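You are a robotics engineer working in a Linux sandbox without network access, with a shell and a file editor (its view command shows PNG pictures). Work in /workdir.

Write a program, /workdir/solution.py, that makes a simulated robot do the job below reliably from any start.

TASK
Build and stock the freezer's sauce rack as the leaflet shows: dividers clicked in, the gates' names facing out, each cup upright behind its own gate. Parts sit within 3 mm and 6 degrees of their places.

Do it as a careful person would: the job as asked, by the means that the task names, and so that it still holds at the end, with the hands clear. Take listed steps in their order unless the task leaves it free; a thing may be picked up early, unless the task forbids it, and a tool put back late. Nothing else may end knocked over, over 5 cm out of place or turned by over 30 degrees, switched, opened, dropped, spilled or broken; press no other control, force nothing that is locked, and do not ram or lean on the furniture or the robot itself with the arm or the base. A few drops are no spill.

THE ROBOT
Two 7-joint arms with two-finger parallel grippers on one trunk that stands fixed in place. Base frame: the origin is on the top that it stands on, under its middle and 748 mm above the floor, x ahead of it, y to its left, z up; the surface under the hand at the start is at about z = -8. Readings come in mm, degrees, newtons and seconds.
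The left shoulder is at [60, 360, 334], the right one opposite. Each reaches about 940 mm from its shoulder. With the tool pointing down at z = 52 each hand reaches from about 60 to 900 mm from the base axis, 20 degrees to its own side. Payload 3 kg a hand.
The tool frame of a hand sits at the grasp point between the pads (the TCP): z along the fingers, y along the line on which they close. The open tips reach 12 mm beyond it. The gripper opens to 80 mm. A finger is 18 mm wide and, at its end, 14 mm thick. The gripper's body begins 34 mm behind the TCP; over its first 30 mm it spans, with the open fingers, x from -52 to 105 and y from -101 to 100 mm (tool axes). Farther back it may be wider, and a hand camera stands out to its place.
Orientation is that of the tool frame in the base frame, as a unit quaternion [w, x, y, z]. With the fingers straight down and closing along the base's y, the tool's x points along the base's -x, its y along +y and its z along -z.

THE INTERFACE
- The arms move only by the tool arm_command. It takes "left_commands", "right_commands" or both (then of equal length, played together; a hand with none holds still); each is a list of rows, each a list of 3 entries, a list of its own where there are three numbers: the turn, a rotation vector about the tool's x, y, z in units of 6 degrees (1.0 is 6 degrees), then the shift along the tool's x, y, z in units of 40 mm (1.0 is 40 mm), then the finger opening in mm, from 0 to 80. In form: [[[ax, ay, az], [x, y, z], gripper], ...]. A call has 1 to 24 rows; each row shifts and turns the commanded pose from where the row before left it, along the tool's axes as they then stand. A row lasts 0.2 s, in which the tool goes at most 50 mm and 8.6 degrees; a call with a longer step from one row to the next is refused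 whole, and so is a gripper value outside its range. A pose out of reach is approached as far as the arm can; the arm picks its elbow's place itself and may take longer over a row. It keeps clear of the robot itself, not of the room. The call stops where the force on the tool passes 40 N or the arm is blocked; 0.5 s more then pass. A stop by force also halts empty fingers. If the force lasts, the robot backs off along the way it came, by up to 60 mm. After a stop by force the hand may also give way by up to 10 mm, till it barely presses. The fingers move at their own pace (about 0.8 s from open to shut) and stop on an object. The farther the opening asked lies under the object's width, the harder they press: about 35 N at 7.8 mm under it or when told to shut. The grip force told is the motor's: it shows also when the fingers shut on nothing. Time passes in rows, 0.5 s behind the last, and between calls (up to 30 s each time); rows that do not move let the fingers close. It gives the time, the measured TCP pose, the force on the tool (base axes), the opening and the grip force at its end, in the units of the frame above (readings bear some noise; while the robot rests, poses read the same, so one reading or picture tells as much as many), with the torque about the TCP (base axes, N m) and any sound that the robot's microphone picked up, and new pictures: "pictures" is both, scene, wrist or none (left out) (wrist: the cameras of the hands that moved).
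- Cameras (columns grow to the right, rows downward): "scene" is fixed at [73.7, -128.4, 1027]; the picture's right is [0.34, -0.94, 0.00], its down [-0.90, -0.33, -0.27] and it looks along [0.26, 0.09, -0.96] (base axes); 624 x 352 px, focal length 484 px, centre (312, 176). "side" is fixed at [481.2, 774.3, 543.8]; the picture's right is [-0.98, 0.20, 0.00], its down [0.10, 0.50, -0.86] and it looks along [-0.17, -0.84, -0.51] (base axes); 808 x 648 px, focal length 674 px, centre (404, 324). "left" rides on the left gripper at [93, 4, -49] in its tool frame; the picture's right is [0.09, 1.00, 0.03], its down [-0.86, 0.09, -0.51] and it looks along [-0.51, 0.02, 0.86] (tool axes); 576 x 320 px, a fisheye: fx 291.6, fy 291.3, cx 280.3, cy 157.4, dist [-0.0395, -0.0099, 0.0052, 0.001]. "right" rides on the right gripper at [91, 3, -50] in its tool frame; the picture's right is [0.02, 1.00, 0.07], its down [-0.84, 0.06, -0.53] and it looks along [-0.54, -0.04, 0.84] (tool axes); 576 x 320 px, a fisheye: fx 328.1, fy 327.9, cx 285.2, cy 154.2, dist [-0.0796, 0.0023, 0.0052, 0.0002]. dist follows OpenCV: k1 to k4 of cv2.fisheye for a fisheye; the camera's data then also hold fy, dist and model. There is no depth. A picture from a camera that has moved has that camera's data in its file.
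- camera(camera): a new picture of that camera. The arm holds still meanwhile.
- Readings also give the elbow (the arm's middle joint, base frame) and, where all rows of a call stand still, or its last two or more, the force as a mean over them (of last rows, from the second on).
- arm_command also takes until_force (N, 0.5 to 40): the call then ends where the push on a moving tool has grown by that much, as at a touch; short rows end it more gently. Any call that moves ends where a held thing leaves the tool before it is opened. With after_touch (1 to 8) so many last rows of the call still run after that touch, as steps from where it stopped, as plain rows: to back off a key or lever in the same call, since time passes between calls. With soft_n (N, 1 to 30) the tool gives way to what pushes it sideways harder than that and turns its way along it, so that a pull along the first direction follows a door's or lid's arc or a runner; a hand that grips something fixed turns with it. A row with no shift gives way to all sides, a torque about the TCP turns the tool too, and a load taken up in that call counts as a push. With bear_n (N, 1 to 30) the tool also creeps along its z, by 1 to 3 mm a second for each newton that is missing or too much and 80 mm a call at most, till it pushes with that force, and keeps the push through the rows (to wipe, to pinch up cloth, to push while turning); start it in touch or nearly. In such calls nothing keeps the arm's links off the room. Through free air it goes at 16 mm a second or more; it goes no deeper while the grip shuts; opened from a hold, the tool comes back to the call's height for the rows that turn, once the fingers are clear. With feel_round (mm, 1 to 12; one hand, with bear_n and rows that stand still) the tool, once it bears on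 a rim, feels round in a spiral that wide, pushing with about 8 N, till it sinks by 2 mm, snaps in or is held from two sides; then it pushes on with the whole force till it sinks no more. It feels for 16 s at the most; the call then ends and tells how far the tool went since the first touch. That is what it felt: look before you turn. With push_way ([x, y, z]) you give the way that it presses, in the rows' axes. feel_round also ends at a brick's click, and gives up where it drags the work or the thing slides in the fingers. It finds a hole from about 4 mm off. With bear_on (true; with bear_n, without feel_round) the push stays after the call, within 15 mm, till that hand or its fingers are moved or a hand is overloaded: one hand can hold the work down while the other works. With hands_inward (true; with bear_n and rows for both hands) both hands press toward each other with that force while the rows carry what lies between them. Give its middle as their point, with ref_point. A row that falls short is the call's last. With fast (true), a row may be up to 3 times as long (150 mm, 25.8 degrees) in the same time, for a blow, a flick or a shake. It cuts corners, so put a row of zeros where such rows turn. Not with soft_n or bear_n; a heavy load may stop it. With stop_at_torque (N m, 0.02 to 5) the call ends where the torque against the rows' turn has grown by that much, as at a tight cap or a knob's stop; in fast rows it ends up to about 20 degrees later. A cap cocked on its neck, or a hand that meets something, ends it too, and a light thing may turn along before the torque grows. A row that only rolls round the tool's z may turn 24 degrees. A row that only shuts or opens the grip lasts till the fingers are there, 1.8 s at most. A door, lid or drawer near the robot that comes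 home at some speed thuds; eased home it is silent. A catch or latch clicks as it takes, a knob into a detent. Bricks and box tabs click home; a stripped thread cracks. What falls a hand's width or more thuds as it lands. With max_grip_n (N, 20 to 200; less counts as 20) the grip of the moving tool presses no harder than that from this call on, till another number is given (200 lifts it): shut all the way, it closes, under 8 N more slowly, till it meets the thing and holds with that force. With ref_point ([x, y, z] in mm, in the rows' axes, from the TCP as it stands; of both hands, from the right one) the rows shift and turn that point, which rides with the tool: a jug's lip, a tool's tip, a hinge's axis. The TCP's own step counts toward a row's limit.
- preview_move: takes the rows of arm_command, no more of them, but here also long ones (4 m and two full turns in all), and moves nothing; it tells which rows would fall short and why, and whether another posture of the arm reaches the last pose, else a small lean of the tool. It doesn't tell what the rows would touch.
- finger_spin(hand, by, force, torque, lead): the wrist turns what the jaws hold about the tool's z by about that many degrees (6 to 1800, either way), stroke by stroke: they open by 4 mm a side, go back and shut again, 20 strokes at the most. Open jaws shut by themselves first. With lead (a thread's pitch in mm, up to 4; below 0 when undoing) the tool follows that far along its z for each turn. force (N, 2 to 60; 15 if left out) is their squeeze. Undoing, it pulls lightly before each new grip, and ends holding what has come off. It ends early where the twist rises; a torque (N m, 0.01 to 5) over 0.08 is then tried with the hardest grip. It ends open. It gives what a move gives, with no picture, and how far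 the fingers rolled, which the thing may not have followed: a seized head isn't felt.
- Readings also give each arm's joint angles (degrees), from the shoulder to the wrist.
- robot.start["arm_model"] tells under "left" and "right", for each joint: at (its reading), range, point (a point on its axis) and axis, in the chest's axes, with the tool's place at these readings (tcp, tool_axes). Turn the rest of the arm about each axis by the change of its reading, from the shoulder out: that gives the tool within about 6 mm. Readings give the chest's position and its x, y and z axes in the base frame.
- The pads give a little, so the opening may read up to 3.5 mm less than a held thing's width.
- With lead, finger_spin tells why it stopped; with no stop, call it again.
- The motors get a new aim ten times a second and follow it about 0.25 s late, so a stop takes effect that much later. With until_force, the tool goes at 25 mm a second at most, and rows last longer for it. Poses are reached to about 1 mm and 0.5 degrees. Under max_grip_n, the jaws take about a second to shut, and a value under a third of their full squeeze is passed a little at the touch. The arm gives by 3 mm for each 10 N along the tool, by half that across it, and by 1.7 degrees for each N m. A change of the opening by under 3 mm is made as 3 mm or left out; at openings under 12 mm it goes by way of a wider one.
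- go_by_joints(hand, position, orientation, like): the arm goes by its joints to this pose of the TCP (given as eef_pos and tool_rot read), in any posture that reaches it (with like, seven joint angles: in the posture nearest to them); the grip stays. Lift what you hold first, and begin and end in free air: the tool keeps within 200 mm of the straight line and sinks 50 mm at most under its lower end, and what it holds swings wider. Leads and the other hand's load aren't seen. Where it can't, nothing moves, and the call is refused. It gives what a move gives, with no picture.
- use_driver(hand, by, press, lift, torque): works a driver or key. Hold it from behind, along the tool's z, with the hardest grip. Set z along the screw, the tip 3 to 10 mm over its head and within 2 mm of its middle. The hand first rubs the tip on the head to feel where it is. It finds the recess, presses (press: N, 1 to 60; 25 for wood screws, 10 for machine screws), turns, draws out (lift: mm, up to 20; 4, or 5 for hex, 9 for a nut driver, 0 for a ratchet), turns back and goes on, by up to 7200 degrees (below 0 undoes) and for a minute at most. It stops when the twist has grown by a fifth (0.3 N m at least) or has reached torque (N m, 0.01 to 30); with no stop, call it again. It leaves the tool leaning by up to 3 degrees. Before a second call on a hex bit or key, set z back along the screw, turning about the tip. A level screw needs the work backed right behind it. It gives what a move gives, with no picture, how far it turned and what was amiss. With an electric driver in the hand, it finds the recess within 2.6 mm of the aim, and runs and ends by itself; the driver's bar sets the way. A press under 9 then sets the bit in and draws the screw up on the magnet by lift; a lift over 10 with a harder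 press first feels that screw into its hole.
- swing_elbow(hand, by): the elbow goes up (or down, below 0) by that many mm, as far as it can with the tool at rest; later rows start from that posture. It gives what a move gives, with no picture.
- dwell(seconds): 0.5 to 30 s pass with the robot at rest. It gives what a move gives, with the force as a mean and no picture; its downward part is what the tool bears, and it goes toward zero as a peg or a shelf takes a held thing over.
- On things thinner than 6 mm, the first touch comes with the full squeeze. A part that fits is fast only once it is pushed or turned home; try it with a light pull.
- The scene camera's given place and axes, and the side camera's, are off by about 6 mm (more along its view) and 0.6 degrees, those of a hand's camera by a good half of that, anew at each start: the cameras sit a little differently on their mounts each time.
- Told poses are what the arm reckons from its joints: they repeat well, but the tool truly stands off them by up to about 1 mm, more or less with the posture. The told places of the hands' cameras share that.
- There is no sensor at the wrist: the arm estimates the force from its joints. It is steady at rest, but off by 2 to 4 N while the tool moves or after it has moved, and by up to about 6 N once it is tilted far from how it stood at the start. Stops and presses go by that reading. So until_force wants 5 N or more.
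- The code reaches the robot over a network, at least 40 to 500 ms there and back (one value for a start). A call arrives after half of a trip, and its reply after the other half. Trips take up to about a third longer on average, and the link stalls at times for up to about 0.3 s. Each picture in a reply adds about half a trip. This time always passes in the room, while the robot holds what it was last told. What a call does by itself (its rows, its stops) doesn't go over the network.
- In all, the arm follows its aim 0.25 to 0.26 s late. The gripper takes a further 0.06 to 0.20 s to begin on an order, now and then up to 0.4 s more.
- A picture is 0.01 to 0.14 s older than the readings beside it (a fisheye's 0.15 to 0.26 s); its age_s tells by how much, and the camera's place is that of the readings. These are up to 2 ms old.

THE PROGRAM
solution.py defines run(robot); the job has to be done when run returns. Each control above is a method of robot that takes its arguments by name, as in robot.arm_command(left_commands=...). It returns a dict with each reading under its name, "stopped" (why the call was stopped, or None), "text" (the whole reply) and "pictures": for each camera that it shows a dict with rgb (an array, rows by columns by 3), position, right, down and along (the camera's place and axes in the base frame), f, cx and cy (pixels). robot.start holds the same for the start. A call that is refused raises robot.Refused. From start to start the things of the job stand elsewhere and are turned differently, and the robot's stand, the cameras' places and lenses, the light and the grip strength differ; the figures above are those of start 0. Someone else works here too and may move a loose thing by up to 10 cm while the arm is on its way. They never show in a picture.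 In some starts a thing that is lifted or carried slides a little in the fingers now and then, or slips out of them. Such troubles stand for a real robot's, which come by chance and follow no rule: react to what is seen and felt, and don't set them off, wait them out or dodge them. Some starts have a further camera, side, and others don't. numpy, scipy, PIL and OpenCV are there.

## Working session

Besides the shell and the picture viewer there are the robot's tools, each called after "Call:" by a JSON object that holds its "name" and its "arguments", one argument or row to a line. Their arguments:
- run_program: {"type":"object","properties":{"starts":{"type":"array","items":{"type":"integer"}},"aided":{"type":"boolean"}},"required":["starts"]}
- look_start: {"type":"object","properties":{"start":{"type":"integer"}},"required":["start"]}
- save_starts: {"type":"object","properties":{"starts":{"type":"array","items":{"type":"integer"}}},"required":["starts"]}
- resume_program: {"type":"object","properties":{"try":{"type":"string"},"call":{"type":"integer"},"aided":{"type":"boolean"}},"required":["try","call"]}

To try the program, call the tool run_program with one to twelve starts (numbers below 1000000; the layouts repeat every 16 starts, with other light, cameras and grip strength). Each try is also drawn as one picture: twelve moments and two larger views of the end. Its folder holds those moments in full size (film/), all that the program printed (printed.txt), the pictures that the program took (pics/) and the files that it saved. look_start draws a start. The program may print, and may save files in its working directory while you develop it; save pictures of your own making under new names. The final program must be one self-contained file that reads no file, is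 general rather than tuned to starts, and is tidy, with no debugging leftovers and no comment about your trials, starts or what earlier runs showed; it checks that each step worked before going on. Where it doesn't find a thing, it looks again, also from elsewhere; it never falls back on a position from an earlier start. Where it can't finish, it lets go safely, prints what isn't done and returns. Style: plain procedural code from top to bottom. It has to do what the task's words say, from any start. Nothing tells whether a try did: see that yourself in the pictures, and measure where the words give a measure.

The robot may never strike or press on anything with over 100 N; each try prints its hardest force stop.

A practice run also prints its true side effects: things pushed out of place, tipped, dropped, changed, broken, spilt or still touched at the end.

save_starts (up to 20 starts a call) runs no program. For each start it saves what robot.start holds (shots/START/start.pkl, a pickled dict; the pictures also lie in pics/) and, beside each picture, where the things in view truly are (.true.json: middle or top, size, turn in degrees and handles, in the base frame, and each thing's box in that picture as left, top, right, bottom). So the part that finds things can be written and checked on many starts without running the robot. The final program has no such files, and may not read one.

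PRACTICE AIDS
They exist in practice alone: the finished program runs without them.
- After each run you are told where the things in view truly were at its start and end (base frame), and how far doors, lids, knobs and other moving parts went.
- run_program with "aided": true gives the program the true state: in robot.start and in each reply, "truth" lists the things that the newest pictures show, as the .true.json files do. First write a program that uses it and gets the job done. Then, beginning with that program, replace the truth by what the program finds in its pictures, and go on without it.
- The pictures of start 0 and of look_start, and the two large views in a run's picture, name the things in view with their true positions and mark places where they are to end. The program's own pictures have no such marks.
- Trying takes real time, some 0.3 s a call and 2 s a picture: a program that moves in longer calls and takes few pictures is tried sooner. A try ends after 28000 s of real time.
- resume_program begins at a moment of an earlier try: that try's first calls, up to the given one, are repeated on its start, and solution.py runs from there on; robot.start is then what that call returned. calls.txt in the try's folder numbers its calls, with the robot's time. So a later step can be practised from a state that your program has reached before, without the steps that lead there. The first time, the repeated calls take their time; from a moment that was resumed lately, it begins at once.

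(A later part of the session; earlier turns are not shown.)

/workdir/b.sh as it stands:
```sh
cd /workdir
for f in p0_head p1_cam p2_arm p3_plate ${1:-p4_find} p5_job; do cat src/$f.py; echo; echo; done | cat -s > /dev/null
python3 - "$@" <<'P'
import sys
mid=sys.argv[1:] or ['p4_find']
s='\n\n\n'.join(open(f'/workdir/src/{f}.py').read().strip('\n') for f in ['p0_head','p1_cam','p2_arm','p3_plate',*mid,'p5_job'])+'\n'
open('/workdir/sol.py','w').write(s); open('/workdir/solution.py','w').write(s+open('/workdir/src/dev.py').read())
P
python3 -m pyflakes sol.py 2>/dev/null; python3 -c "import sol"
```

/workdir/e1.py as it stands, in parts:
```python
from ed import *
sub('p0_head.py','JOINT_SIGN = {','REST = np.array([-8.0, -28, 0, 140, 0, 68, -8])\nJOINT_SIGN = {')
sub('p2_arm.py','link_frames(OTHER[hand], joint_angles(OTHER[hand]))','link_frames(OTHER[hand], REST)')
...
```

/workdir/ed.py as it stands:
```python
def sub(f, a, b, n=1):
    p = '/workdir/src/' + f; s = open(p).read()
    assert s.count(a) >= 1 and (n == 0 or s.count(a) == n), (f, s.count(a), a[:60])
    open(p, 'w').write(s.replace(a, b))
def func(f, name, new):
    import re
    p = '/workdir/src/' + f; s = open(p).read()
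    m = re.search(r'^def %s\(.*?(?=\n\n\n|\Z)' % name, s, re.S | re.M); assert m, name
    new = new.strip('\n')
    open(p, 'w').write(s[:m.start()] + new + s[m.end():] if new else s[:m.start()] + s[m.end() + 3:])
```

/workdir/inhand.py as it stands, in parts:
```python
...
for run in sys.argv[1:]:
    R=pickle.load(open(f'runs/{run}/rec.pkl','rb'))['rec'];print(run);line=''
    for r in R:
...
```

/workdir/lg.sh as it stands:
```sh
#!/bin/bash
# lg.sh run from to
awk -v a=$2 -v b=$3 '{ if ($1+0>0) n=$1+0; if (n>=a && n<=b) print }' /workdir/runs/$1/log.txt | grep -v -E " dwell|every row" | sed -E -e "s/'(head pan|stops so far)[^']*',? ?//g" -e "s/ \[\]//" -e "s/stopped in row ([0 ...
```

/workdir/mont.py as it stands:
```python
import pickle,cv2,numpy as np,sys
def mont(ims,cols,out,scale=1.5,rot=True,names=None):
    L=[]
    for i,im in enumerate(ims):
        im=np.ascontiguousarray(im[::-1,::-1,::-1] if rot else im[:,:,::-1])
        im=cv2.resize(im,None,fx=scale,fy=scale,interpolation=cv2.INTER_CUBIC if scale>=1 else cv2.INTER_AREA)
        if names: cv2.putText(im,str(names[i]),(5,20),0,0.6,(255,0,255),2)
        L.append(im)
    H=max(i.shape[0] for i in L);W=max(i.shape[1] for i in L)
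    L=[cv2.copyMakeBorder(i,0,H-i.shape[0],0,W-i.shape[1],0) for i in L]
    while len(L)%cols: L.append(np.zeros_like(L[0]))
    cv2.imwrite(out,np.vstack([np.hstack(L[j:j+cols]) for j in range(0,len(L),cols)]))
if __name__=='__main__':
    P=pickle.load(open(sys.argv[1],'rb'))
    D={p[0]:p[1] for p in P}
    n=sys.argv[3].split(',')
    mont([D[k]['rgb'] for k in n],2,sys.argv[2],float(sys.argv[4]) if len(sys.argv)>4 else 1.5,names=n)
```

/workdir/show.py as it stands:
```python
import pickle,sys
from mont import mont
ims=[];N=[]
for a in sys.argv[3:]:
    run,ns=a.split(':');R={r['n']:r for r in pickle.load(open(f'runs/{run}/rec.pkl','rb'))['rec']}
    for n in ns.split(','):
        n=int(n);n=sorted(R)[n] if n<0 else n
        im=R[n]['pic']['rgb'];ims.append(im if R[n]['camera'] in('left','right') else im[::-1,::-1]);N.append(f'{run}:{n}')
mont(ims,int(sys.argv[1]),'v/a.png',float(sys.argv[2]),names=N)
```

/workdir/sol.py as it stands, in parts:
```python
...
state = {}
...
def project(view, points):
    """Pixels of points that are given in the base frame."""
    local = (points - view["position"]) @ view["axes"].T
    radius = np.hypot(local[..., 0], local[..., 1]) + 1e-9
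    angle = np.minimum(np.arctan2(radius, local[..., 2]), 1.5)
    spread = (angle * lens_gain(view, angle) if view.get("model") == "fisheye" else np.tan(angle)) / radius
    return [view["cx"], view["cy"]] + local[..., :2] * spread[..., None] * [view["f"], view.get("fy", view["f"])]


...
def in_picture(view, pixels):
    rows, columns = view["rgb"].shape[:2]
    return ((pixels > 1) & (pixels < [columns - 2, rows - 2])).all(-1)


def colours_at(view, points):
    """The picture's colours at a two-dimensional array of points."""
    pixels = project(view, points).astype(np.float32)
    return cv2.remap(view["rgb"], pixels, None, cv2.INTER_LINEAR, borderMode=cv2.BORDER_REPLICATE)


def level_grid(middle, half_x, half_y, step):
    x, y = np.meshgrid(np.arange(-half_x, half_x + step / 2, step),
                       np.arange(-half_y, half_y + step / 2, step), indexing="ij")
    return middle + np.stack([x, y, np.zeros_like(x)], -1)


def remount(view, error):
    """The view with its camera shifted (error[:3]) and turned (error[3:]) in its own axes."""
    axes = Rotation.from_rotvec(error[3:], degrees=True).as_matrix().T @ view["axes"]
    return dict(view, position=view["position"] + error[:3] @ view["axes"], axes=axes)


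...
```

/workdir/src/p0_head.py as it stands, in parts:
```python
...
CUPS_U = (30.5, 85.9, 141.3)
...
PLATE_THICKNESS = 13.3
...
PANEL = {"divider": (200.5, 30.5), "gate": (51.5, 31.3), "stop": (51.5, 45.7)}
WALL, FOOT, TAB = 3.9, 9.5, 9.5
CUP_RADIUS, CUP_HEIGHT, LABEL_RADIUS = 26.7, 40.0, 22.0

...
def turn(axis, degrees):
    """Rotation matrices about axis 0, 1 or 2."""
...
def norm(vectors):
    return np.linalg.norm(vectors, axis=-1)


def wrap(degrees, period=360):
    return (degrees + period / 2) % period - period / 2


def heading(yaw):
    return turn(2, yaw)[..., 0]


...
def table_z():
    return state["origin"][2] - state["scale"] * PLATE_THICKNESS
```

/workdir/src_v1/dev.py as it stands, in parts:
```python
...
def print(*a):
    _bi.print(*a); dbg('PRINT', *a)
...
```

```bash
cd /workdir; export W=125; echo 13; ./lg.sh 010_start13 100 128; ./lg.sh 010_start13 184 194;  W=400 ./lg.sh 010_start13 268 275; echo 12; W=250 ./lg.sh 010_start12 366 376; tail -n1 runs/010_start13/log.txt;python3 -c "
import pickle,numpy as np
for run,ns in (('010_start13',(9,113,196,273)),('010_start12',(370,378,410,415,416))):
  R=pickle.load(open('runs/%s/rec.pkl'%run,'rb'))['rec']
  for r in R:
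    if r['n'] in ns: print(r['n'],str([(t['name'][:9],t['centre'],t['yaw'],t['tilt']) for t in r['truth'] if ('cup' in t['name'] and t['centre'][0]>270 if run[-1]=='2' else 'div' in t['name'] or 'deck' in t['name'])]).replace('.0','').replace(' ',''))
"
```

```text
13
102 camera left pick_panel
103 156.3 arm l pick_panel [321.2,219.6,62.4] F [0.1,-1.1,-0.6] o 18.7 0.0 
104 158.2 arm l pick_panel [321.5,219.8,37.4] F [1.2,0.5,-0.2] o 18.7 0.1 
105 159.3 arm l pick_panel [321.2,220.0,37.3] F [2.2,1.8,0.6] o 3.9 30.0 
106 161.0 arm l pick_panel [320.6,220.0,52.7] F [0.6,-0.6,-0.9] o 3.9 29.9 
107 162.6 arm l pick_panel [320.4,220.5,114.7] F [0.8,0.0,-2.3] o 3.9 30.4 
109 camera left fit_panel
110 166.6 go_ l approach [341.4,-92.8,114.9] F [2.3,0.7,-2.7] o 3.9 30.3 
113 camera left fit_panel
114 169.9 arm l lower_till_touch [341.4,-91.9,66.0] F [0.5,-0.6,-1.5] o 3.9 29.8 
115 173.4 arm l lower_till_touch [341.8,-92.6,46.6] F [0.4,0.9,0.0] o 3.9 29.6 ["TOUCH
116 174.8 arm l lower_till_touch [341.3,-92.3,59.9] F [0.2,-0.3,-1.3] o 3.9 30.2 
117 175.8 arm l lower_till_touch [340.7,-87.6,60.7] F [0.1,1.5,-1.3] o 3.9 29.2 
118 178.7 arm l lower_till_touch [340.2,-87.7,46.6] F [0.4,-0.5,0.0] o 3.9 29.7 ["TOUCH
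119 179.7 arm l lower_till_touch [340.5,-87.6,51.5] F [0.8,1.2,-1.0] o 3.9 29.8 
120 180.7 arm l lower_till_touch [342.3,-91.3,51.6] F [0.0,0.5,-1.6] o 3.9 29.6 
121 182.7 arm l lower_till_touch [342.6,-91.8,46.7] F [1.9,-0.3,-1.9] o 3.9 29.8 ["TOUCH
122 183.7 arm l lower_till_touch [342.4,-91.5,51.4] F [0.8,-0.7,-1.9] o 3.9 30.0 
123 184.7 arm l lower_till_touch [339.9,-92.8,50.9] F [0.0,1.2,-2.1] o 3.9 29.8 
124 186.7 arm l lower_till_touch [339.9,-93.0,46.5] F [1.3,1.3,-0.2] o 3.9 29.8 ["TOUCH
125 187.8 arm l lower_till_touch [339.8,-92.8,51.8] F [-0.3,1.4,-1.1] o 3.9 30.0 
126 188.8 arm l lower_till_touch [343.4,-90.7,51.4] F [0.4,-0.2,-0.5] o 3.9 29.9 
127 190.8 arm l lower_till_touch [343.7,-91.7,46.3] F [0.1,1.1,-0.4] o 3.9 30.1 ["TOUCH
128 192.0 arm l lower_till_touch [343.7,-90.8,51.9] F [-0.4,1.2,-2.1] o 3.9 29.6 
184 272.7 arm l lower_till_touch [336.2,-93.6,45.8] F [0.8,0.5,0.6] o 3.9 30.4 ["TOUCH
185 273.9 arm l lower_till_touch [336.4,-93.6,52.1] F [0.8,1.3,-1.0] o 3.9 30.4 
186 274.9 arm l lower_till_touch [347.6,-90.5,51.6] F [0.6,0.8,-0.5] o 3.9 30.3 
187 277.3 arm l lower_till_touch [347.4,-90.7,37.6] F [1.9,1.1,-2.2] o 3.9 30.0 
188 279.1 arm l fit_panel [347.3,-90.6,35.8] F [-2.7,5.3,11.1] o 3.9 29.9 ['heard: snap']
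189 280.3 arm l fit_panel [347.3,-90.5,35.8] F [0.2,1.6,1.6] o 3.9 29.8 
190 281.5 arm l fit_panel [347.4,-90.8,34.7] F [1.2,-0.1,-1.4] o 12.0 0.0 
191 283.3 arm l fit_panel [342.3,-92.2,115.6] F [-0.3,1.0,-2.0] o 12.0 0.1 
193 camera left fit_panel
194 286.2 arm l approach [342.4,-92.2,115.3] F [-0.2,1.1,-1.9] o 17.9 0.0 
268 393.0 go_ l approach [377.5,295.8,126.8] F [0.8,0.8,-2.6] o 3.9 29.7 
269 394.7 go_ l approach [394.2,202.8,134.8] F [0.1,1.7,-1.3] o 3.9 29.6 
270 397.0 go_ l approach [291.0,98.1,115.4] F [0.7,0.5,-0.2] o 3.9 30.3 
273 camera left fit_panel
274 400.6 arm l lower_till_touch [290.7,98.1,67.6] F [0.1,1.0,-0.6] o 3.4 0.0 ['stopped in row 3 (left hand): the force on the tool passed its limit at 40 N (the readings are from after the stop); the commanded pose is now the measured one']
275 404.6 arm l lower_till_touch [292.0,98.2,37.2] F [1.3,0.6,0.2] o 0.0 23.2 
PRINT Not done: not in 275
12
366 503.4 arm l stock_cup [323.8,-161.4,120.5] F [0.5,0.5,-1.7] o 50.4 17.6 
367 505.8 go_ l approach [282.3,2.6,120.2] F [0.2,-0.6,-1.7] o 50.4 17.7 
370 camera left stock_cup
371 508.5 arm l stock_cup [282.3,2.5,105.0] F [0.7,0.1,-0.8] o 50.4 17.2 
372 512.1 arm l stock_cup [282.5,2.3,55.8] F [-0.1,0.8,-1.2] o 50.4 17.5 ['stopped in row 13 (left hand): the force on the tool passed its limit at 40 N (the readings are from after the stop); the commanded pose is now the measured one']
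373 513.5 arm l stock_cup [282.4,2.5,55.8] F [0.0,1.0,-0.7] o 58.5 0.1 
374 515.4 arm l stock_cup [282.9,2.7,119.9] F [-0.5,-0.1,0.0] o 58.5 0.0 
376 camera left stock_cup
real 322.5402100086212 cpu 3.88570315 {'origin': array([222.22, -22.05,  12.58]), 'yaw': np.float64(14.953778201046612), 'scale': np.float64(1.0440987120970926), 'mount': {'scene': array([0., 0., 0., 0., 0., 0.]), 'right': array([-1.63, -3.53,  6.47, -0.44,  0.21,  0.28]), 'left': array([ 4.64, -0.9 ,  5.9 , -0.26, -0.23,  0.58]), 'side': array([0., 0., 0., 0., 0., 0.])}, 'leaflet': (array([519.59, -12.14,  -8.  ]), np.float64(6.401986101033108), 215)}
9 [('whitediv',[301,356,24],98,0),('whitediv',[308,311,24],98,0),('whitediv',[314,265,24],98,0),('whitediv',[321,220,24],98,0)]
113 [('whitediv',[299,356,24],98,0),('whitediv',[306,311,24],98,0),('whitediv',[312,266,24],98,0),('whitediv',[336,-94,102],105,0)]
273 [('whitediv',[292,98,101],-75,0),('whitediv',[308,35,23],-75,0),('whitediv',[325,-29,23],105,0),('whitediv',[342,-92,23],105,0)]
370 [('redmarin',[280,-392,17],-46,0),('yellowal',[282,3,97],-11,0),('greenpes',[340,-261,17],-60,0)]
378 [('redmarin',[280,-392,17],-46,0),('yellowal',[282,3,30],-7,0),('greenpes',[340,-261,17],-60,0)]
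410 [('redmarin',[280,-392,17],-46,0),('yellowal',[282,3,30],-7,0),('greenpes',[292,-60,30],-95,0),('greenpes',[340,-261,17],-60,0)]
416 [('redmarin',[280,-392,17],-46,0),('yellowal',[282,3,30],-7,0),('greenpes',[292,-60,30],-95,0),('greenpes',[281,-261,17],-60,0)]
```

```bash
cd /workdir; cat > moved.py <<'E'
import pickle,sys,numpy as np,glob,os
# lists things that changed place between pictures while not in a hand
for run in sys.argv[1:]:
  for d in sorted(glob.glob('runs/'+run)):
    R=pickle.load(open(d+'/rec.pkl','rb'))['rec'];known=[];out=[];held=None
    for r in R:
        tcp=[np.array(r['reading'][h+'_eef_pos']) for h in('left','right')]
        for t in r['truth'] or []:
            c=np.array(t['centre'])
            if c[2]>55: continue
            same=[k for k in known if k[0]==t['name']]
            dist=min([np.linalg.norm(k[1]-c) for k in same],default=999)
            if dist>1.8:
                if r['n']>90 and (min(np.linalg.norm((p-c)[:2]) for p in tcp)>3.5 or t['tilt']>3) and 'deck' not in t['name']: out.append(f"{r['n']}:{t['name'][:3]}-{t['name'].split()[-1][:3]}{c.astype(int).tolist()}d{dist:.0f}t{t['tilt']}".replace(' ',''))
                known.append((t['name'],c))
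    print(os.path.basename(d),*out)
E
python3 moved.py '010*' '009*'; python3 show.py 3 0.9 010_start13:102,109,273 010_start12:370,376,410
```

```text
010_start1
010_start12 416:gre-cup[281,-261,17]d37t0
010_start13 97:whi-div[306,311,24]d2t0 97:whi-div[312,266,24]d2t0 97:whi-div[315,220,24]d6t2 109:whi-div[299,356,24]d2t0 276:whi-div[300,73,16]d39t96
010_start2
010_start3
010_start4 161:whi-div[281,329,9]d19t95
010_start6
010_start7
010_start8
010_start9
009_start0 254:red-gat[223,57,17]d3t0 254:yel-gat[231,-8,17]d3t0 254:whi-div[315,100,17]d2t0 254:whi-div[322,36,17]d2t0 254:whi-div[330,-29,17]d2t0 254:whi-div[338,-93,17]d3t0
009_start12
009_start5
```

View /workdir/v/a.png

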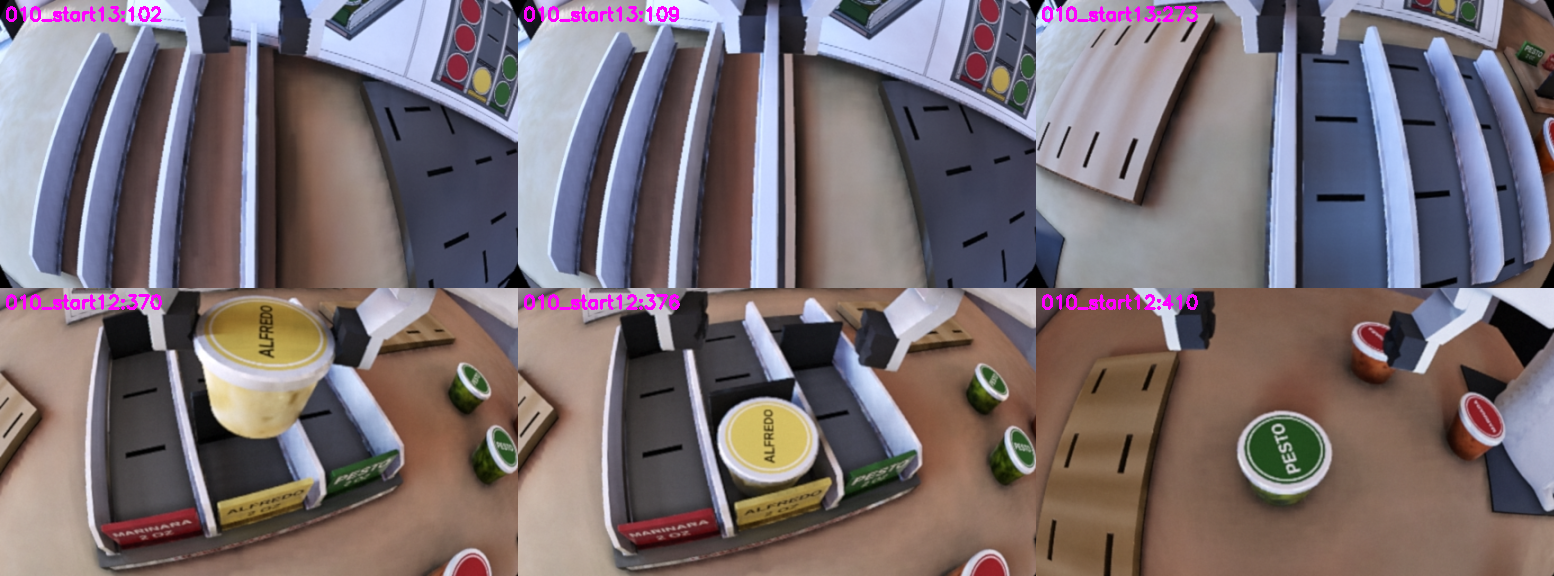

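```bash
cd /workdir; W=150 ./lg.sh 010_start13 86 98 q; python3 show.py 3 0.8 010_start13:$(grep camera runs/010_start13/log.txt | awk '$1>85 && $1<98 {printf "%s,",$1}')6,$(grep "camera scene" runs/010_start13/log.txt | awk '{printf "%s,",$1}' | sed 's/,$//')
```

```text
86 130.5 go_ r park [455.4,-415.7,378.0] F [-0.4,0.4,-0.5] o 80.1 0.1 q [-8,-28,0,140,0,68,-8] 
87 133.6 go_ l approach [318.6,285.2,169.6] F [1.9,1.1,-0.8] o 80.1 0.2 q [65,-34,-45,168,-47,61,-22] 
89 camera left look
90 137.6 go_ l approach [442.7,223.2,217.1] F [1.8,0.7,-2.9] o 80.1 0.1 q [40,-19,-28,161,-102,15,-60] 
91 139.9 go_ l approach [305.5,271.7,168.9] F [-0.5,0.4,-1.2] o 80.1 0.2 q [23,-5,-20,154,-157,-30,-99] 
93 camera left look
94 144.5 go_ l approach [529.7,326.9,216.6] F [-1.5,-2.3,1.3] o 80.1 0.0 q [11,-7,-7,150,-74,24,-45] 
95 147.5 go_ l approach [353.5,301.8,212.4] F [1.9,2.0,-0.1] o 80.1 0.1 q [6,-9,-1,147,9,79,10] 
97 camera left look
98 150.9 arm l approach [353.6,302.0,212.2] F [1.9,2.0,-0.2] o 18.7 0.0 q [6,-9,-1,147,9,79,9] 
```

View /workdir/v/a.png

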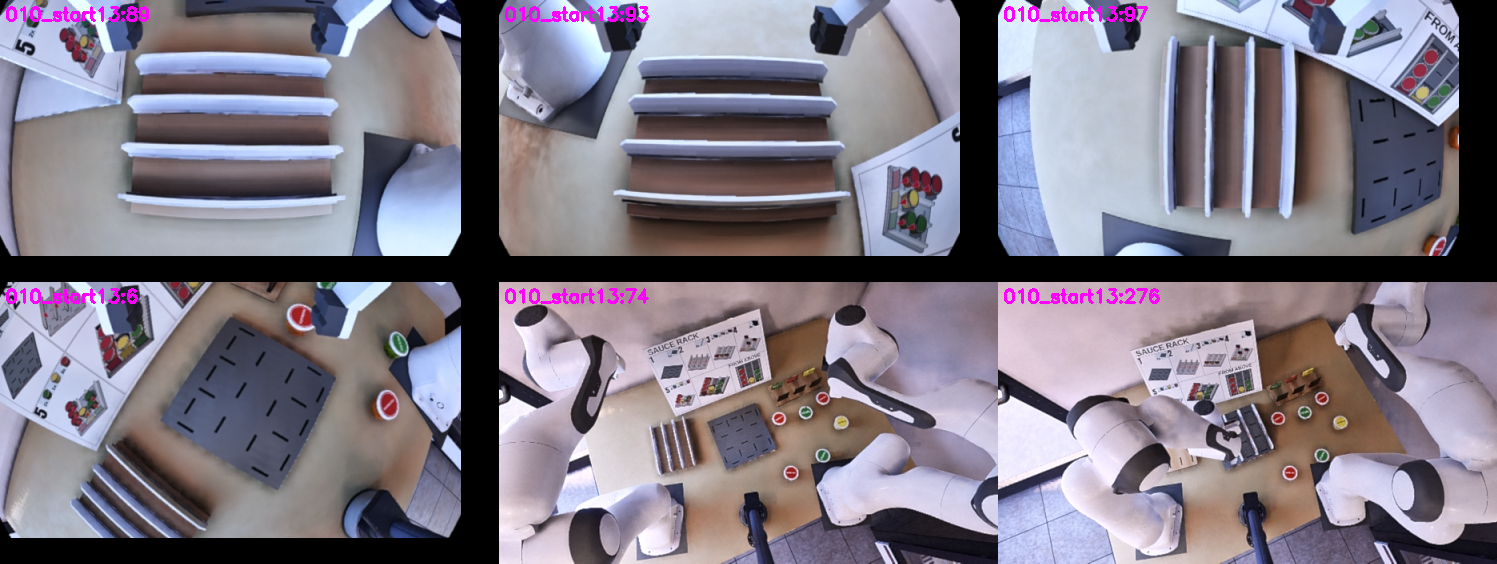

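```bash
cd /workdir; cat > ds.py <<'E'
import pickle,glob,numpy as np,importlib,cv2
import sol
from sol import *
np.set_printoptions(suppress=True,linewidth=200,precision=1)
def load(run,where=None):
    d=pickle.load(open(f'runs/{run}/rec.pkl','rb'));state.clear();state.update(d['state']);V=[]
    for r in d['rec']:
        p=r['pic']
        v=dict(p,camera=r['camera'],rgb=p['rgb'].astype(np.float32),position=np.array(p['position'],float),axes=np.array([p['right'],p['down'],p['along']],float),n=r['n'],where=r['where'],truth=r['truth'],reading=r['reading'])
        V.append(remount(v,state['mount'].get(r['camera'],np.zeros(6))))
    state['reading']=d['rec'][0]['reading']
    return [v for v in V if where is None or where in v['where']]
def runs(pat): return [p.split('/')[1] for p in sorted(glob.glob(f'runs/{pat}/rec.pkl'),key=lambda p:(p[:8],int(p.split('start')[1].split('/')[0])))]
def truth0(V,upto=90):
    T={}
    for v in V:
        if v['n']<upto:
            for t in v['truth']:
                if not any(k[0]==t['name'] and norm(np.subtract(k[1],t['centre']))<8 for k in T): T[(t['name'],tuple(t['centre']))]=t
    return list(T.values())
from mont import mont
def u8(a): return np.clip(a,0,255).astype(np.uint8)
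E
python3 - <<'E'
from ds import *
ims=[];N=[]
for r in runs('010*')+['009_start0','009_start5']:
    ims.append(u8(load(r,'read_leaflet')[0]['rgb']));N.append(r)
mont(ims,4,'v/a.png',0.75,names=N)
E
```

```text
(no output)
```

View /workdir/v/a.png

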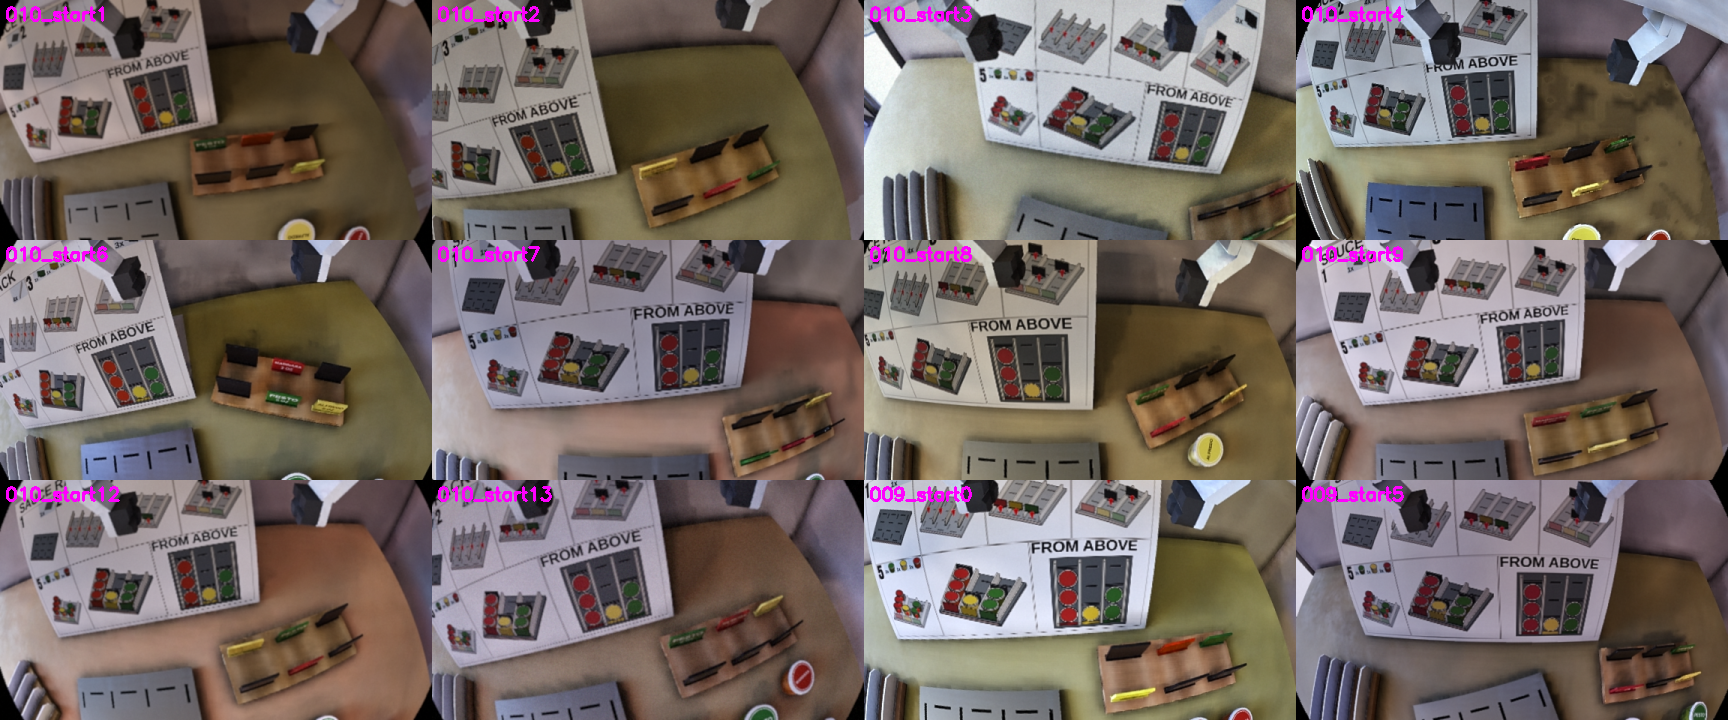

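```bash
cd /workdir; cat > src/p3b_leaflet.py <<'E'
# ---------------------------------------------------------------- the leaflet

def board_grid(distance, yaw, tilt, step):
    """Points on a leaning plane: rows go up it, columns from left to right."""
    up, right = np.meshgrid(np.arange(10, 150, step), np.arange(-400, 400, step), indexing="ij")
    slope = np.radians(tilt)
    return np.stack([distance + up * np.cos(slope), -right, up * np.sin(slope) + table_z()], -1) @ turn(2, yaw).T


def board_mismatch(plane, views, step):
    """Is lowest where the views show the same print on the plane."""
    grid = board_grid(*plane, step)
    prints = []
    for view in views:
        grey = np.log(colours_at(view, grid).mean(-1) + 20)
        detail = cv2.GaussianBlur(grey, None, 0.8) - cv2.GaussianBlur(grey, None, 3)
        prints.append(detail.ravel() / norm(detail.ravel()))
    return -np.mean(np.corrcoef(prints)[np.triu_indices(len(views), 1)])


def spot_leaflet(views):
    """The leaflet's plane, and its left and right edges along that plane; or None."""
    planes = [(distance, yaw, 54) for distance in range(430, 630, 8) for yaw in np.arange(-25, 25.1, 2.5)]
    plane = min(planes, key=lambda plane: board_mismatch(plane, views, 5))
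    fit = minimize(board_mismatch, plane, (views, 2), method="Nelder-Mead",
                   options={"initial_simplex": plane + np.vstack([np.zeros(3), np.diag([4, 1, 2])]), "xatol": 0.1})
    if fit.fun > -0.25:
        return None
    grid = board_grid(*fit.x, 1)
    profiles = np.array([np.log(colours_at(view, grid)[..., 2] + 20) for view in views])
    steps = np.median(profiles[..., 6:] - profiles[..., :-6], axis=(0, 1))
    left, right = np.indices((len(steps), len(steps)))
    edges = np.maximum(steps[left], 0) * np.maximum(-steps[right], 0) * (np.abs(right - left - LEAFLET_WIDTH) < 30)
    return fit.x, np.array(np.unravel_index(edges.argmax(), edges.shape)) + 3


def sauce_colours(rgb, white):
    """For each pixel the index of its colour in SAUCES, or -1."""
    hue, saturation, _ = np.moveaxis(cv2.cvtColor((rgb / white).astype(np.float32), cv2.COLOR_RGB2HSV), -1, 0)
    return np.where((saturation > 0.3) & (wrap(hue - 70) < 100) & (wrap(hue - 70) > -105),
                    np.digitize(wrap(hue), (28, 72)), -1)


def read_lanes(picture):
    """Colour and number of cups of each lane, from the discs in the leaflet's view from above; or None."""
    colours = sauce_colours(picture, np.percentile(picture, 75, axis=(0, 1)))
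    lanes = []
    for index, sauce in enumerate(SAUCES):
        depth = cv2.distanceTransform((colours == index).astype(np.uint8), cv2.DIST_L2, 5)
        discs = cv2.connectedComponentsWithStats((depth > 8).astype(np.uint8))[3][1:]
        if not 0 < len(discs) <= len(CUPS_U) or np.ptp(discs[:, 0]) > 6:
            return None
        lanes.append((discs[0, 0], sauce, len(discs)))
    return tuple(lane[1:] for lane in sorted(lanes))
E
python3 - <<'E'
from ed import *
sub('p0_head.py','CUP_RADIUS, CUP_HEIGHT','SAUCES = ("red", "yellow", "green")\nLEAFLET_WIDTH = 436.0\nCUP_RADIUS, CUP_HEIGHT')
E
./b.sh p3b_leaflet aided_find; cat > t3.py <<'E'
from ds import *
import time
ims=[];N=[]
for r in runs('010*'):
    V=load(r);S=[v for v in V if 'survey' in v['where']];L=[v for v in V if 'leaflet' in v['where']]+[S[1],S[5]]
    t=time.time();plane,(a,b)=spot_leaflet(L)
    g=board_grid(*plane,1)
    print(r,plane,a,b,b-a,round(board_mismatch(plane,L,2),2),[str(read_lanes(colours_at(v,g[:,b-150:b]))).replace(' ','').replace("'",'') for v in L],round(time.time()-t,1))
    im=u8(colours_at(L[0],g));im[:,[a,b]]=(255,0,0);ims.append(im[::-1]);N.append(r[9:])
mont(ims,2,'v/a.png',1,rot=False,names=N)
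E
python3 t3.py
```

```text
010_start1 [540.1  12.2  60.2] 207 643 436 -0.64 ['((red,3),(yellow,1),(green,2))', '((red,3),(yellow,1),(green,2))', 'None'] 1.2
010_start2 [478.7  10.9  60.5] 171 578 407 -0.64 ['((red,3),(yellow,1),(green,2))', '((red,3),(yellow,1),(green,1))', '((red,3),(yellow,1),(green,2))'] 1.0
010_start3 [538.2 -10.5  60.1] 181 646 465 -0.6 ['((red,3),(yellow,1),(green,2))', '((red,3),(yellow,1),(green,2))', '((red,3),(yellow,1),(green,2))'] 1.2
010_start4 [524.4  10.9  60.2] 202 647 445 -0.7 ['((red,3),(yellow,1),(green,2))', '((red,3),(yellow,1),(green,2))', 'None'] 1.1
010_start6 [505.5   9.6  59.8] 123 566 443 -0.74 ['((red,3),(yellow,2),(green,2))', '((red,3),(yellow,1),(green,2))', '((red,3),(yellow,1),(green,2))'] 1.1
010_start7 [515.    4.1  60. ] 276 702 426 -0.75 ['((red,3),(yellow,1),(green,2))', 'None', '((red,3),(yellow,1),(green,2))'] 1.1
010_start8 [493.4   6.2  60.1] 136 587 451 -0.68 ['((red,3),(yellow,1),(green,2))', '((red,3),(yellow,1),(green,2))', '((red,3),(yellow,1),(green,2))'] 1.0
010_start9 [513.5   7.7  60.1] 300 711 411 -0.72 ['((red,3),(yellow,1),(green,2))', '((red,3),(yellow,1),(green,2))', '((red,2),(yellow,1),(green,2))'] 1.1
010_start12 [534.4   9.   59.7] 271 678 407 -0.58 ['((red,3),(yellow,1),(green,2))', 'None', '((red,1),(yellow,1),(green,2))'] 1.0
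010_start13 [492.7  15.   60.1] 252 706 454 -0.79 ['((red,3),(yellow,1),(green,2))', '((red,3),(yellow,1),(green,2))', '((red,3),(yellow,1),(green,2))'] 1.0
```

View /workdir/v/a.png

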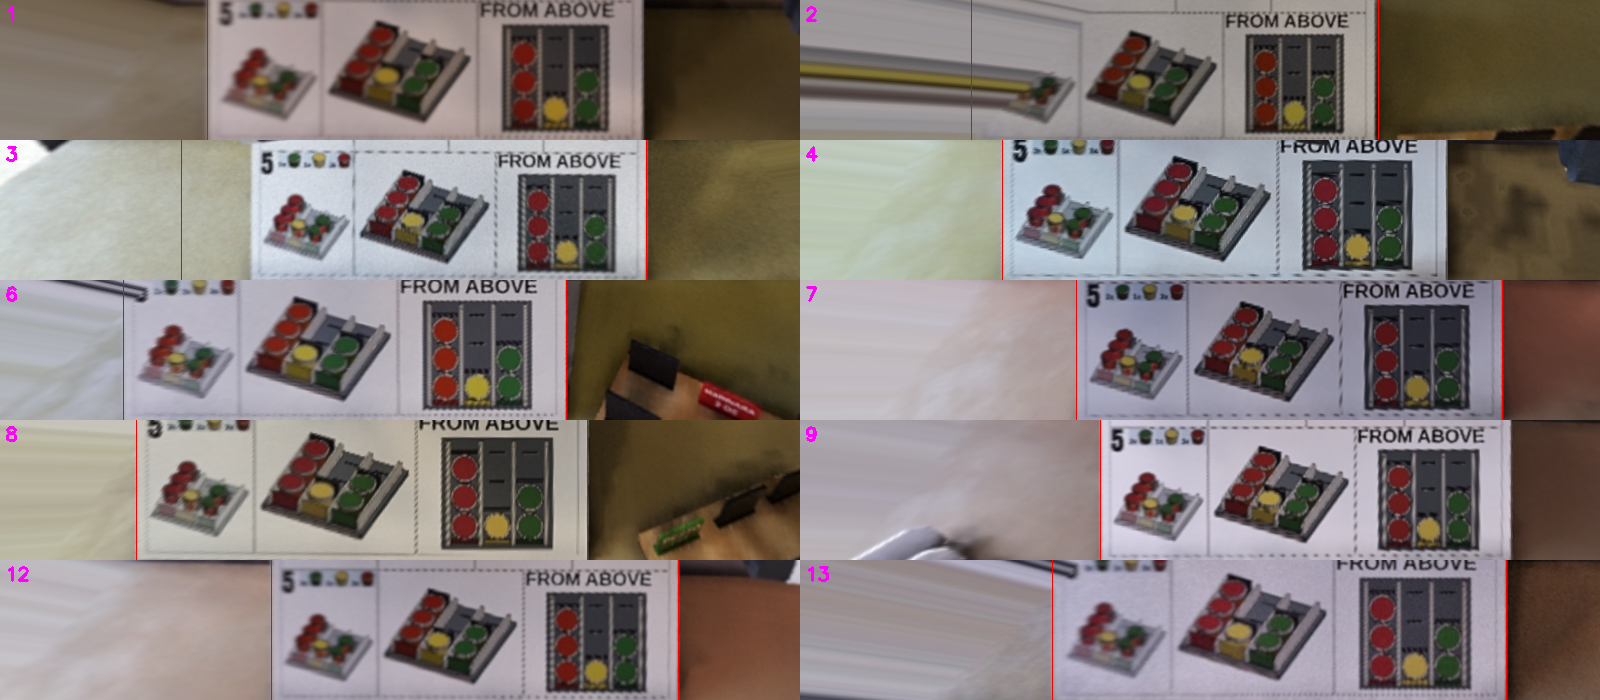

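```bash
cd /workdir; cat > t4.py <<'E'
from ds import *
ims=[];N=[]
for r in ('010_start1','010_start3','010_start8','010_start13'):
    V=load(r);S=[v for v in V if 'survey' in v['where']];L=[v for v in V if 'leaflet' in v['where']]+[S[1],S[5]]
    plane,(a,b)=spot_leaflet(L)
    for cam in ('side','scene'):
        v=[v for v in V if v['camera']==cam][0];im=u8(v['rgb']).copy()
        for z in (0,100,200,300,400,500,600,700):
            for rad,col in ((25,(255,0,0)),):
                P=project(v,np.array([0,0,z])+rad*heading(np.arange(0,361,30)));cv2.polylines(im,[P.astype(np.int32)],False,col,1)
        for s in (250,275,300,325):
            P=project(v,np.array([[plane[0]+s*.5,400-y,s*.866+table_z()] for y in (b-60,b)])@turn(2,plane[1]).T);cv2.polylines(im,[P.astype(np.int32)],False,(0,255,0),1)
        if cam=='side': im=cv2.resize(im,None,fx=.543,fy=.543)
        ims.append(im[:,-440:] if cam=='side' else im[:,90:530]);N.append(f'{r[9:]} w{b-a}')
mont(ims,4,'v/a.png',1,rot=False,names=N)
E
python3 t4.py
```

```text
(no output)
```

View /workdir/v/a.png

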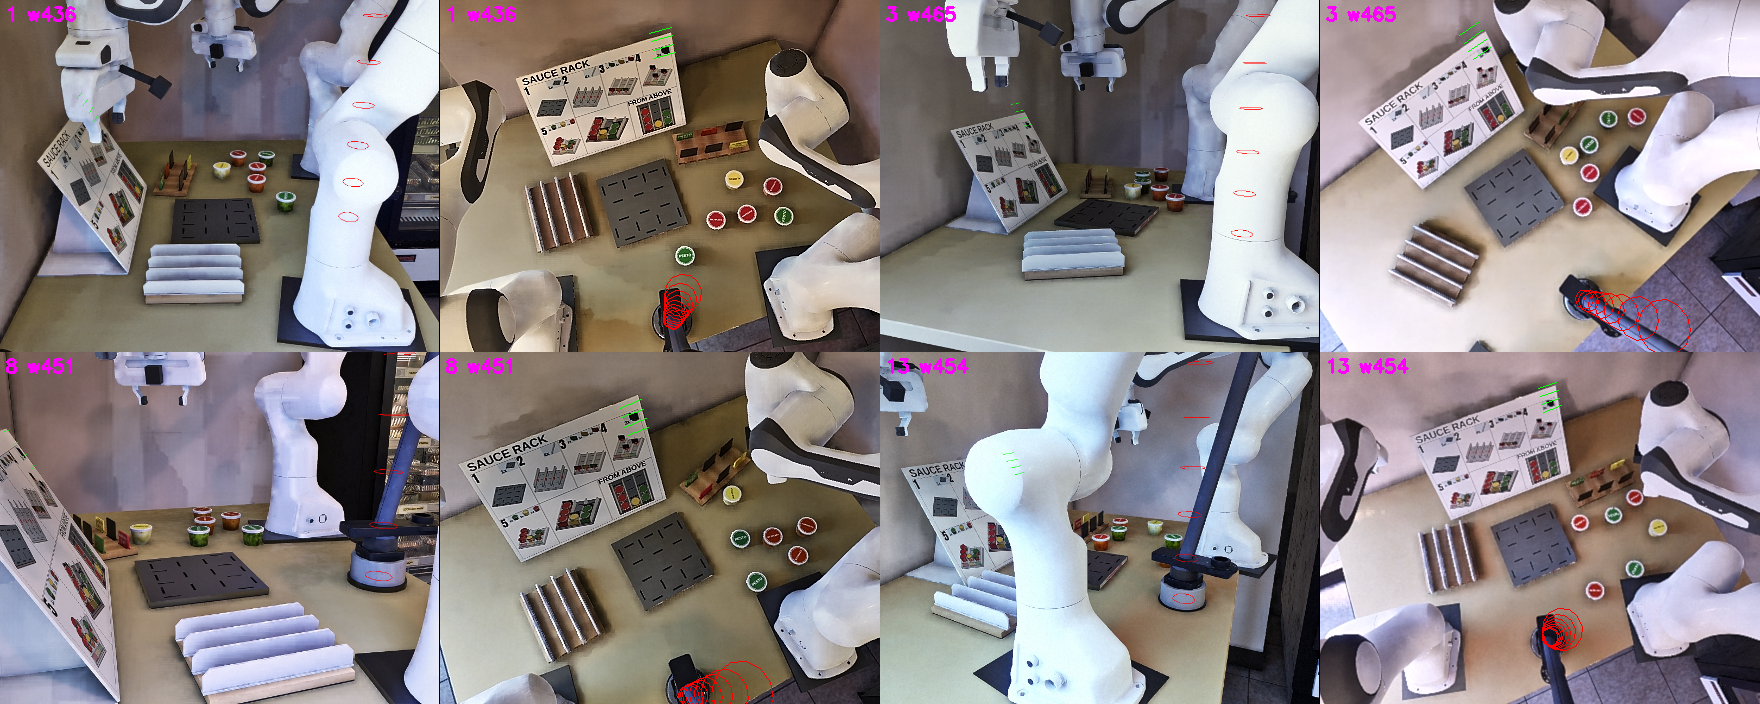

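```bash
cd /workdir; cat > src/p4_find.py <<'E'
# ---------------------------------------------------------------- finding parts by their outlines
#
# A part is a dict with kind, colour, position and axes. Its outline lies in its own xy plane: for a cup the label
# on the lid; for a flat part the wall, with the origin in the middle of its foot, y to its top and the name toward z.

# Weights of log red, green and blue that make each colour stand out.
TINTS = {"red": (1, -1, 0), "yellow": (-0.4, 1.8, -1), "green": (-1.3, 1.3, 0),
         "black": (-0.8, 0, 0), "white": (-0.6, 0, 1.5)}


def outline(kind, count):
    """Points and tangents, count on each of the outline's four sides, and half the thickness at each."""
    part = (np.arange(4 * count) + 0.5) / count
    if kind == "cup":
        return state["scale"] * LABEL_RADIUS * heading(90 * part), heading(90 * part + 90), np.zeros(len(part))
    length, height = PANEL[kind]
    half, bevel = length / 2, BEVEL * (kind == "divider")
    starts = np.array([[2 - half, 0, 0], [half, 3, 0], [half - bevel - 2, height, 0], [-half, height - bevel, 0]])
    ends = np.array([[half - 2, 0, 0], [half, height - bevel, 0], [2 + bevel - half, height, 0], [-half, 3, 0]])
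    side = part.astype(int)
    spans = (ends - starts)[side]
    return (state["scale"] * (starts[side] + spans * (part - side)[:, None]), spans / norm(spans)[:, None],
            np.where(side == 0, FOOT, WALL) / 2)


def outline_steps(view, image, kind, positions, axes, reach, count):
    """For many poses, by how much an image is higher just inside the part's outline than just outside it."""
    points, tangents, half_thickness = outline(kind, count)
    camera = np.einsum("ni,nij->nj", view["position"] - positions, axes)[:, None]
    outward = np.cross(tangents, camera - points) * np.sign(camera[..., 2:])
    outward /= norm(outward)[..., None] + 1e-9
    edge = points + outward * np.abs(outward[..., 2:]) * half_thickness[:, None]
    pixels = [project(view, positions[:, None] + (edge + way * outward) @ np.swapaxes(axes, 1, 2)).astype(np.float32)
              for way in (-reach, reach)]
    inner, outer = [cv2.remap(image, side, None, cv2.INTER_LINEAR) for side in pixels]
    return inner - outer, in_picture(view, pixels[1]).all(-1)


def likeness(views, kind, colour, positions, axes, reach=2.0, count=5):
    """How well poses fit the views, up to 1."""
    total, seen = np.zeros((len(positions), 4)), np.zeros((len(positions), 1))
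    for view in views:
        image = np.log(view["rgb"] + 12) @ np.float32(TINTS[colour])
        for first in range(0, len(positions), 4000):
            some = np.s_[first:first + 4000]
            steps, whole = outline_steps(view, image, kind, positions[some], axes[some], reach, count)
            total[some] += np.tanh(steps / 0.35).reshape(-1, 4, count).mean(-1) * whole[:, None]
            seen[some, 0] += whole
    sides = total / np.maximum(seen, min(len(views), 1.5))
    return 0.7 * sides.mean(-1) + 0.3 * sides.min(-1)


def sharpness(views, kind, positions, axes):
    """How exactly poses lie on the views' edges."""
    total = 0
    for view in views:
        steps, whole = outline_steps(view, view["rgb"], kind, positions, axes, 0.7, 18)
        pieces = norm(steps.reshape(len(positions), 12, -1, 3).mean(-2))
        total = total + np.sqrt(pieces + 10).mean(-1) * whole
    return total


def climb(score, positions, axes, shift, spin, rounds=10):
    """Improves poses by ever smaller random shifts and spins (base axes); gives them with their scores."""
    random = np.random.default_rng(0)
    rows = np.arange(len(positions))
    for size in np.geomspace(1, 0.1, rounds):
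        steps = size * random.normal(size=(len(positions), 60, 6))
        steps[:, 0] = 0
        shifted = positions[:, None] + steps[..., :3] * shift
        spins = Rotation.from_rotvec((steps[..., 3:] * spin).reshape(-1, 3), degrees=True).as_matrix()
        spun = spins.reshape(len(positions), -1, 3, 3) @ axes[:, None]
        scores = score(shifted.reshape(-1, 3), spun.reshape(-1, 3, 3)).reshape(len(positions), -1)
        best = scores.argmax(1)
        positions, axes = shifted[rows, best], spun[rows, best]
    return positions, axes, scores.max(1)


def upright(yaw):
    return turn(2, yaw) @ turn(0, 90)


def best_apart(positions, scores, gap, most):
    """Indices of the best scores, no two of them nearer together than gap."""
    chosen, left = [], np.argsort(-scores)
    while len(left) and len(chosen) < most:
        chosen.append(left[0])
        left = left[norm(positions[left] - positions[left[0]]) > gap]
    return chosen


def spot_standing(views, kind, colour, spots):
    """The parts of a kind and colour that stand near any of these spots, the clearest first."""
    height = table_z() + state["scale"] * (CUP_HEIGHT if kind == "cup" else PLATE_THICKNESS)
    positions = np.column_stack([spots[:, :2], np.full(len(spots), height)])
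    yaws = np.random.default_rng(0).uniform(-90, 90, len(spots))
    axes = turn(2, yaws) if kind == "cup" else upright(yaws)
    rough = best_apart(positions, likeness(views, kind, colour, positions, axes, 4, 3), 12, 40)
    positions, axes, scores = climb(lambda *poses: likeness(views, kind, colour, *poses),
                                    positions[rough], axes[rough], (6, 6, 0), (0, 0, 5))
    return [dict(kind=kind, colour=colour, position=positions[index], axes=axes[index], score=scores[index])
            for index in best_apart(positions, scores, 35, 9)]
E
sed -i 's/^WALL, FOOT, TAB = 3.9, 9.5, 9.5/WALL, FOOT, TAB, BEVEL = 3.9, 9.5, 9.5, 9.0/' src/p0_head.py
./b.sh p3b_leaflet p4_find aided_find; cat > t5.py <<'E'
from ds import *
import time,sys
for r in runs(sys.argv[1]):
    V=load(r);T=truth0(V);S=[v for v in V if 'survey' in v['where']];t0=time.time();print(r,end=' ')
    for kind,colour,n in [('divider','white',4),('stop','black',3)]+[('gate',c,1) for c in SAUCES]+[('cup',c,n) for c,n in zip(SAUCES,(3,1,2))]:
        side=1 if kind=='divider' else -1
        spots=level_grid(np.array([370,side*290,0.]),290,290,4 if kind=='cup' else 2.5).reshape(-1,3)
        F=spot_standing(S[:4] if side>0 else S[4:],kind,colour,spots)
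        C=np.array([t['centre'] for t in T if t['name'].endswith(kind) and t['name'].startswith(colour)])
        print(colour[0]+kind[0],*[f"{f['score']*100:.0f}/{min(99,norm((C-f['position'])[:,:2]).min()):.0f}" for f in F[:n+1]],end=' | ')
    print(round(time.time()-t0))
E
python3 t5.py '010*'
```

```text
010_start1 wd 95/2 90/1 63/1 42/69 40/99 | bs 90/0 89/2 79/1 44/99 | rg 78/1 48/99 | yg 83/1 54/99 | gg 70/1 55/99 | rc 81/1 80/1 80/2 26/99 | yc 67/3 54/99 | gc 64/2 57/1 25/99 | 7
010_start2 wd 82/0 74/2 65/1 52/61 46/47 | bs 98/2 98/2 95/1 55/99 | rg 93/1 34/99 | yg 68/1 55/99 | gg 83/1 34/99 | rc 84/1 83/1 82/2 28/99 | yc 55/4 51/99 | gc 70/1 61/0 24/99 | 7
010_start3 wd 94/2 91/1 80/2 60/1 35/59 | bs 96/1 96/1 89/1 58/59 | rg 52/1 49/99 | yg 67/99 60/2 | gg 83/1 43/99 | rc 86/1 86/1 79/3 27/99 | yc 69/3 56/65 | gc 70/0 67/1 23/99 | 7
010_start4 wd 48/99 46/72 45/99 45/99 40/54 | bs 98/1 97/1 97/0 45/99 | rg 97/1 40/99 | yg 78/1 58/98 | gg 86/1 41/98 | rc 89/1 89/0 87/0 33/99 | yc 80/3 66/99 | gc 79/1 78/1 27/99 | 7
010_start6 wd 94/1 57/48 44/47 40/17 36/99 | bs 92/1 91/1 88/2 49/79 | rg 92/1 35/99 | yg 84/1 78/78 | gg 93/1 54/78 | rc 88/0 87/1 87/1 36/99 | yc 63/3 60/99 | gc 71/0 68/1 27/99 | 6
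010_start7 wd 80/2 45/35 42/99 39/16 38/21 | bs 99/1 99/1 91/1 61/59 | rg 96/0 39/99 | yg 79/0 69/99 | gg 85/0 46/99 | rc 87/1 84/1 84/1 24/99 | yc 77/3 63/99 | gc 73/0 72/1 29/99 | 6
010_start8 wd 95/3 81/3 70/2 41/99 40/45 | bs 98/1 97/0 92/1 45/75 | rg 94/1 41/99 | yg 75/2 70/99 | gg 79/2 35/99 | rc 85/0 85/1 83/0 31/99 | yc 79/4 57/99 | gc 68/1 66/1 25/99 | 6
010_start9 wd 88/1 83/2 52/2 44/24 42/96 | bs 98/1 95/1 95/1 46/99 | rg 90/1 44/84 | yg 67/99 60/1 | gg 78/2 39/99 | rc 85/1 85/1 84/1 25/99 | yc 66/4 61/99 | gc 65/0 64/1 26/87 | 6
010_start12 wd 86/2 73/2 47/3 41/99 38/41 | bs 97/1 95/1 92/1 47/76 | rg 93/0 41/99 | yg 81/2 61/99 | gg 76/1 48/99 | rc 89/0 87/1 86/1 26/99 | yc 69/4 64/99 | gc 70/0 70/0 22/99 | 6
010_start13 wd 85/2 72/1 46/51 41/43 38/56 | bs 98/1 97/1 96/0 45/60 | rg 86/1 43/99 | yg 83/1 60/99 | gg 76/1 47/99 | rc 84/0 83/1 81/1 26/99 | yc 71/4 70/99 | gc 68/1 67/0 23/99 | 7
```

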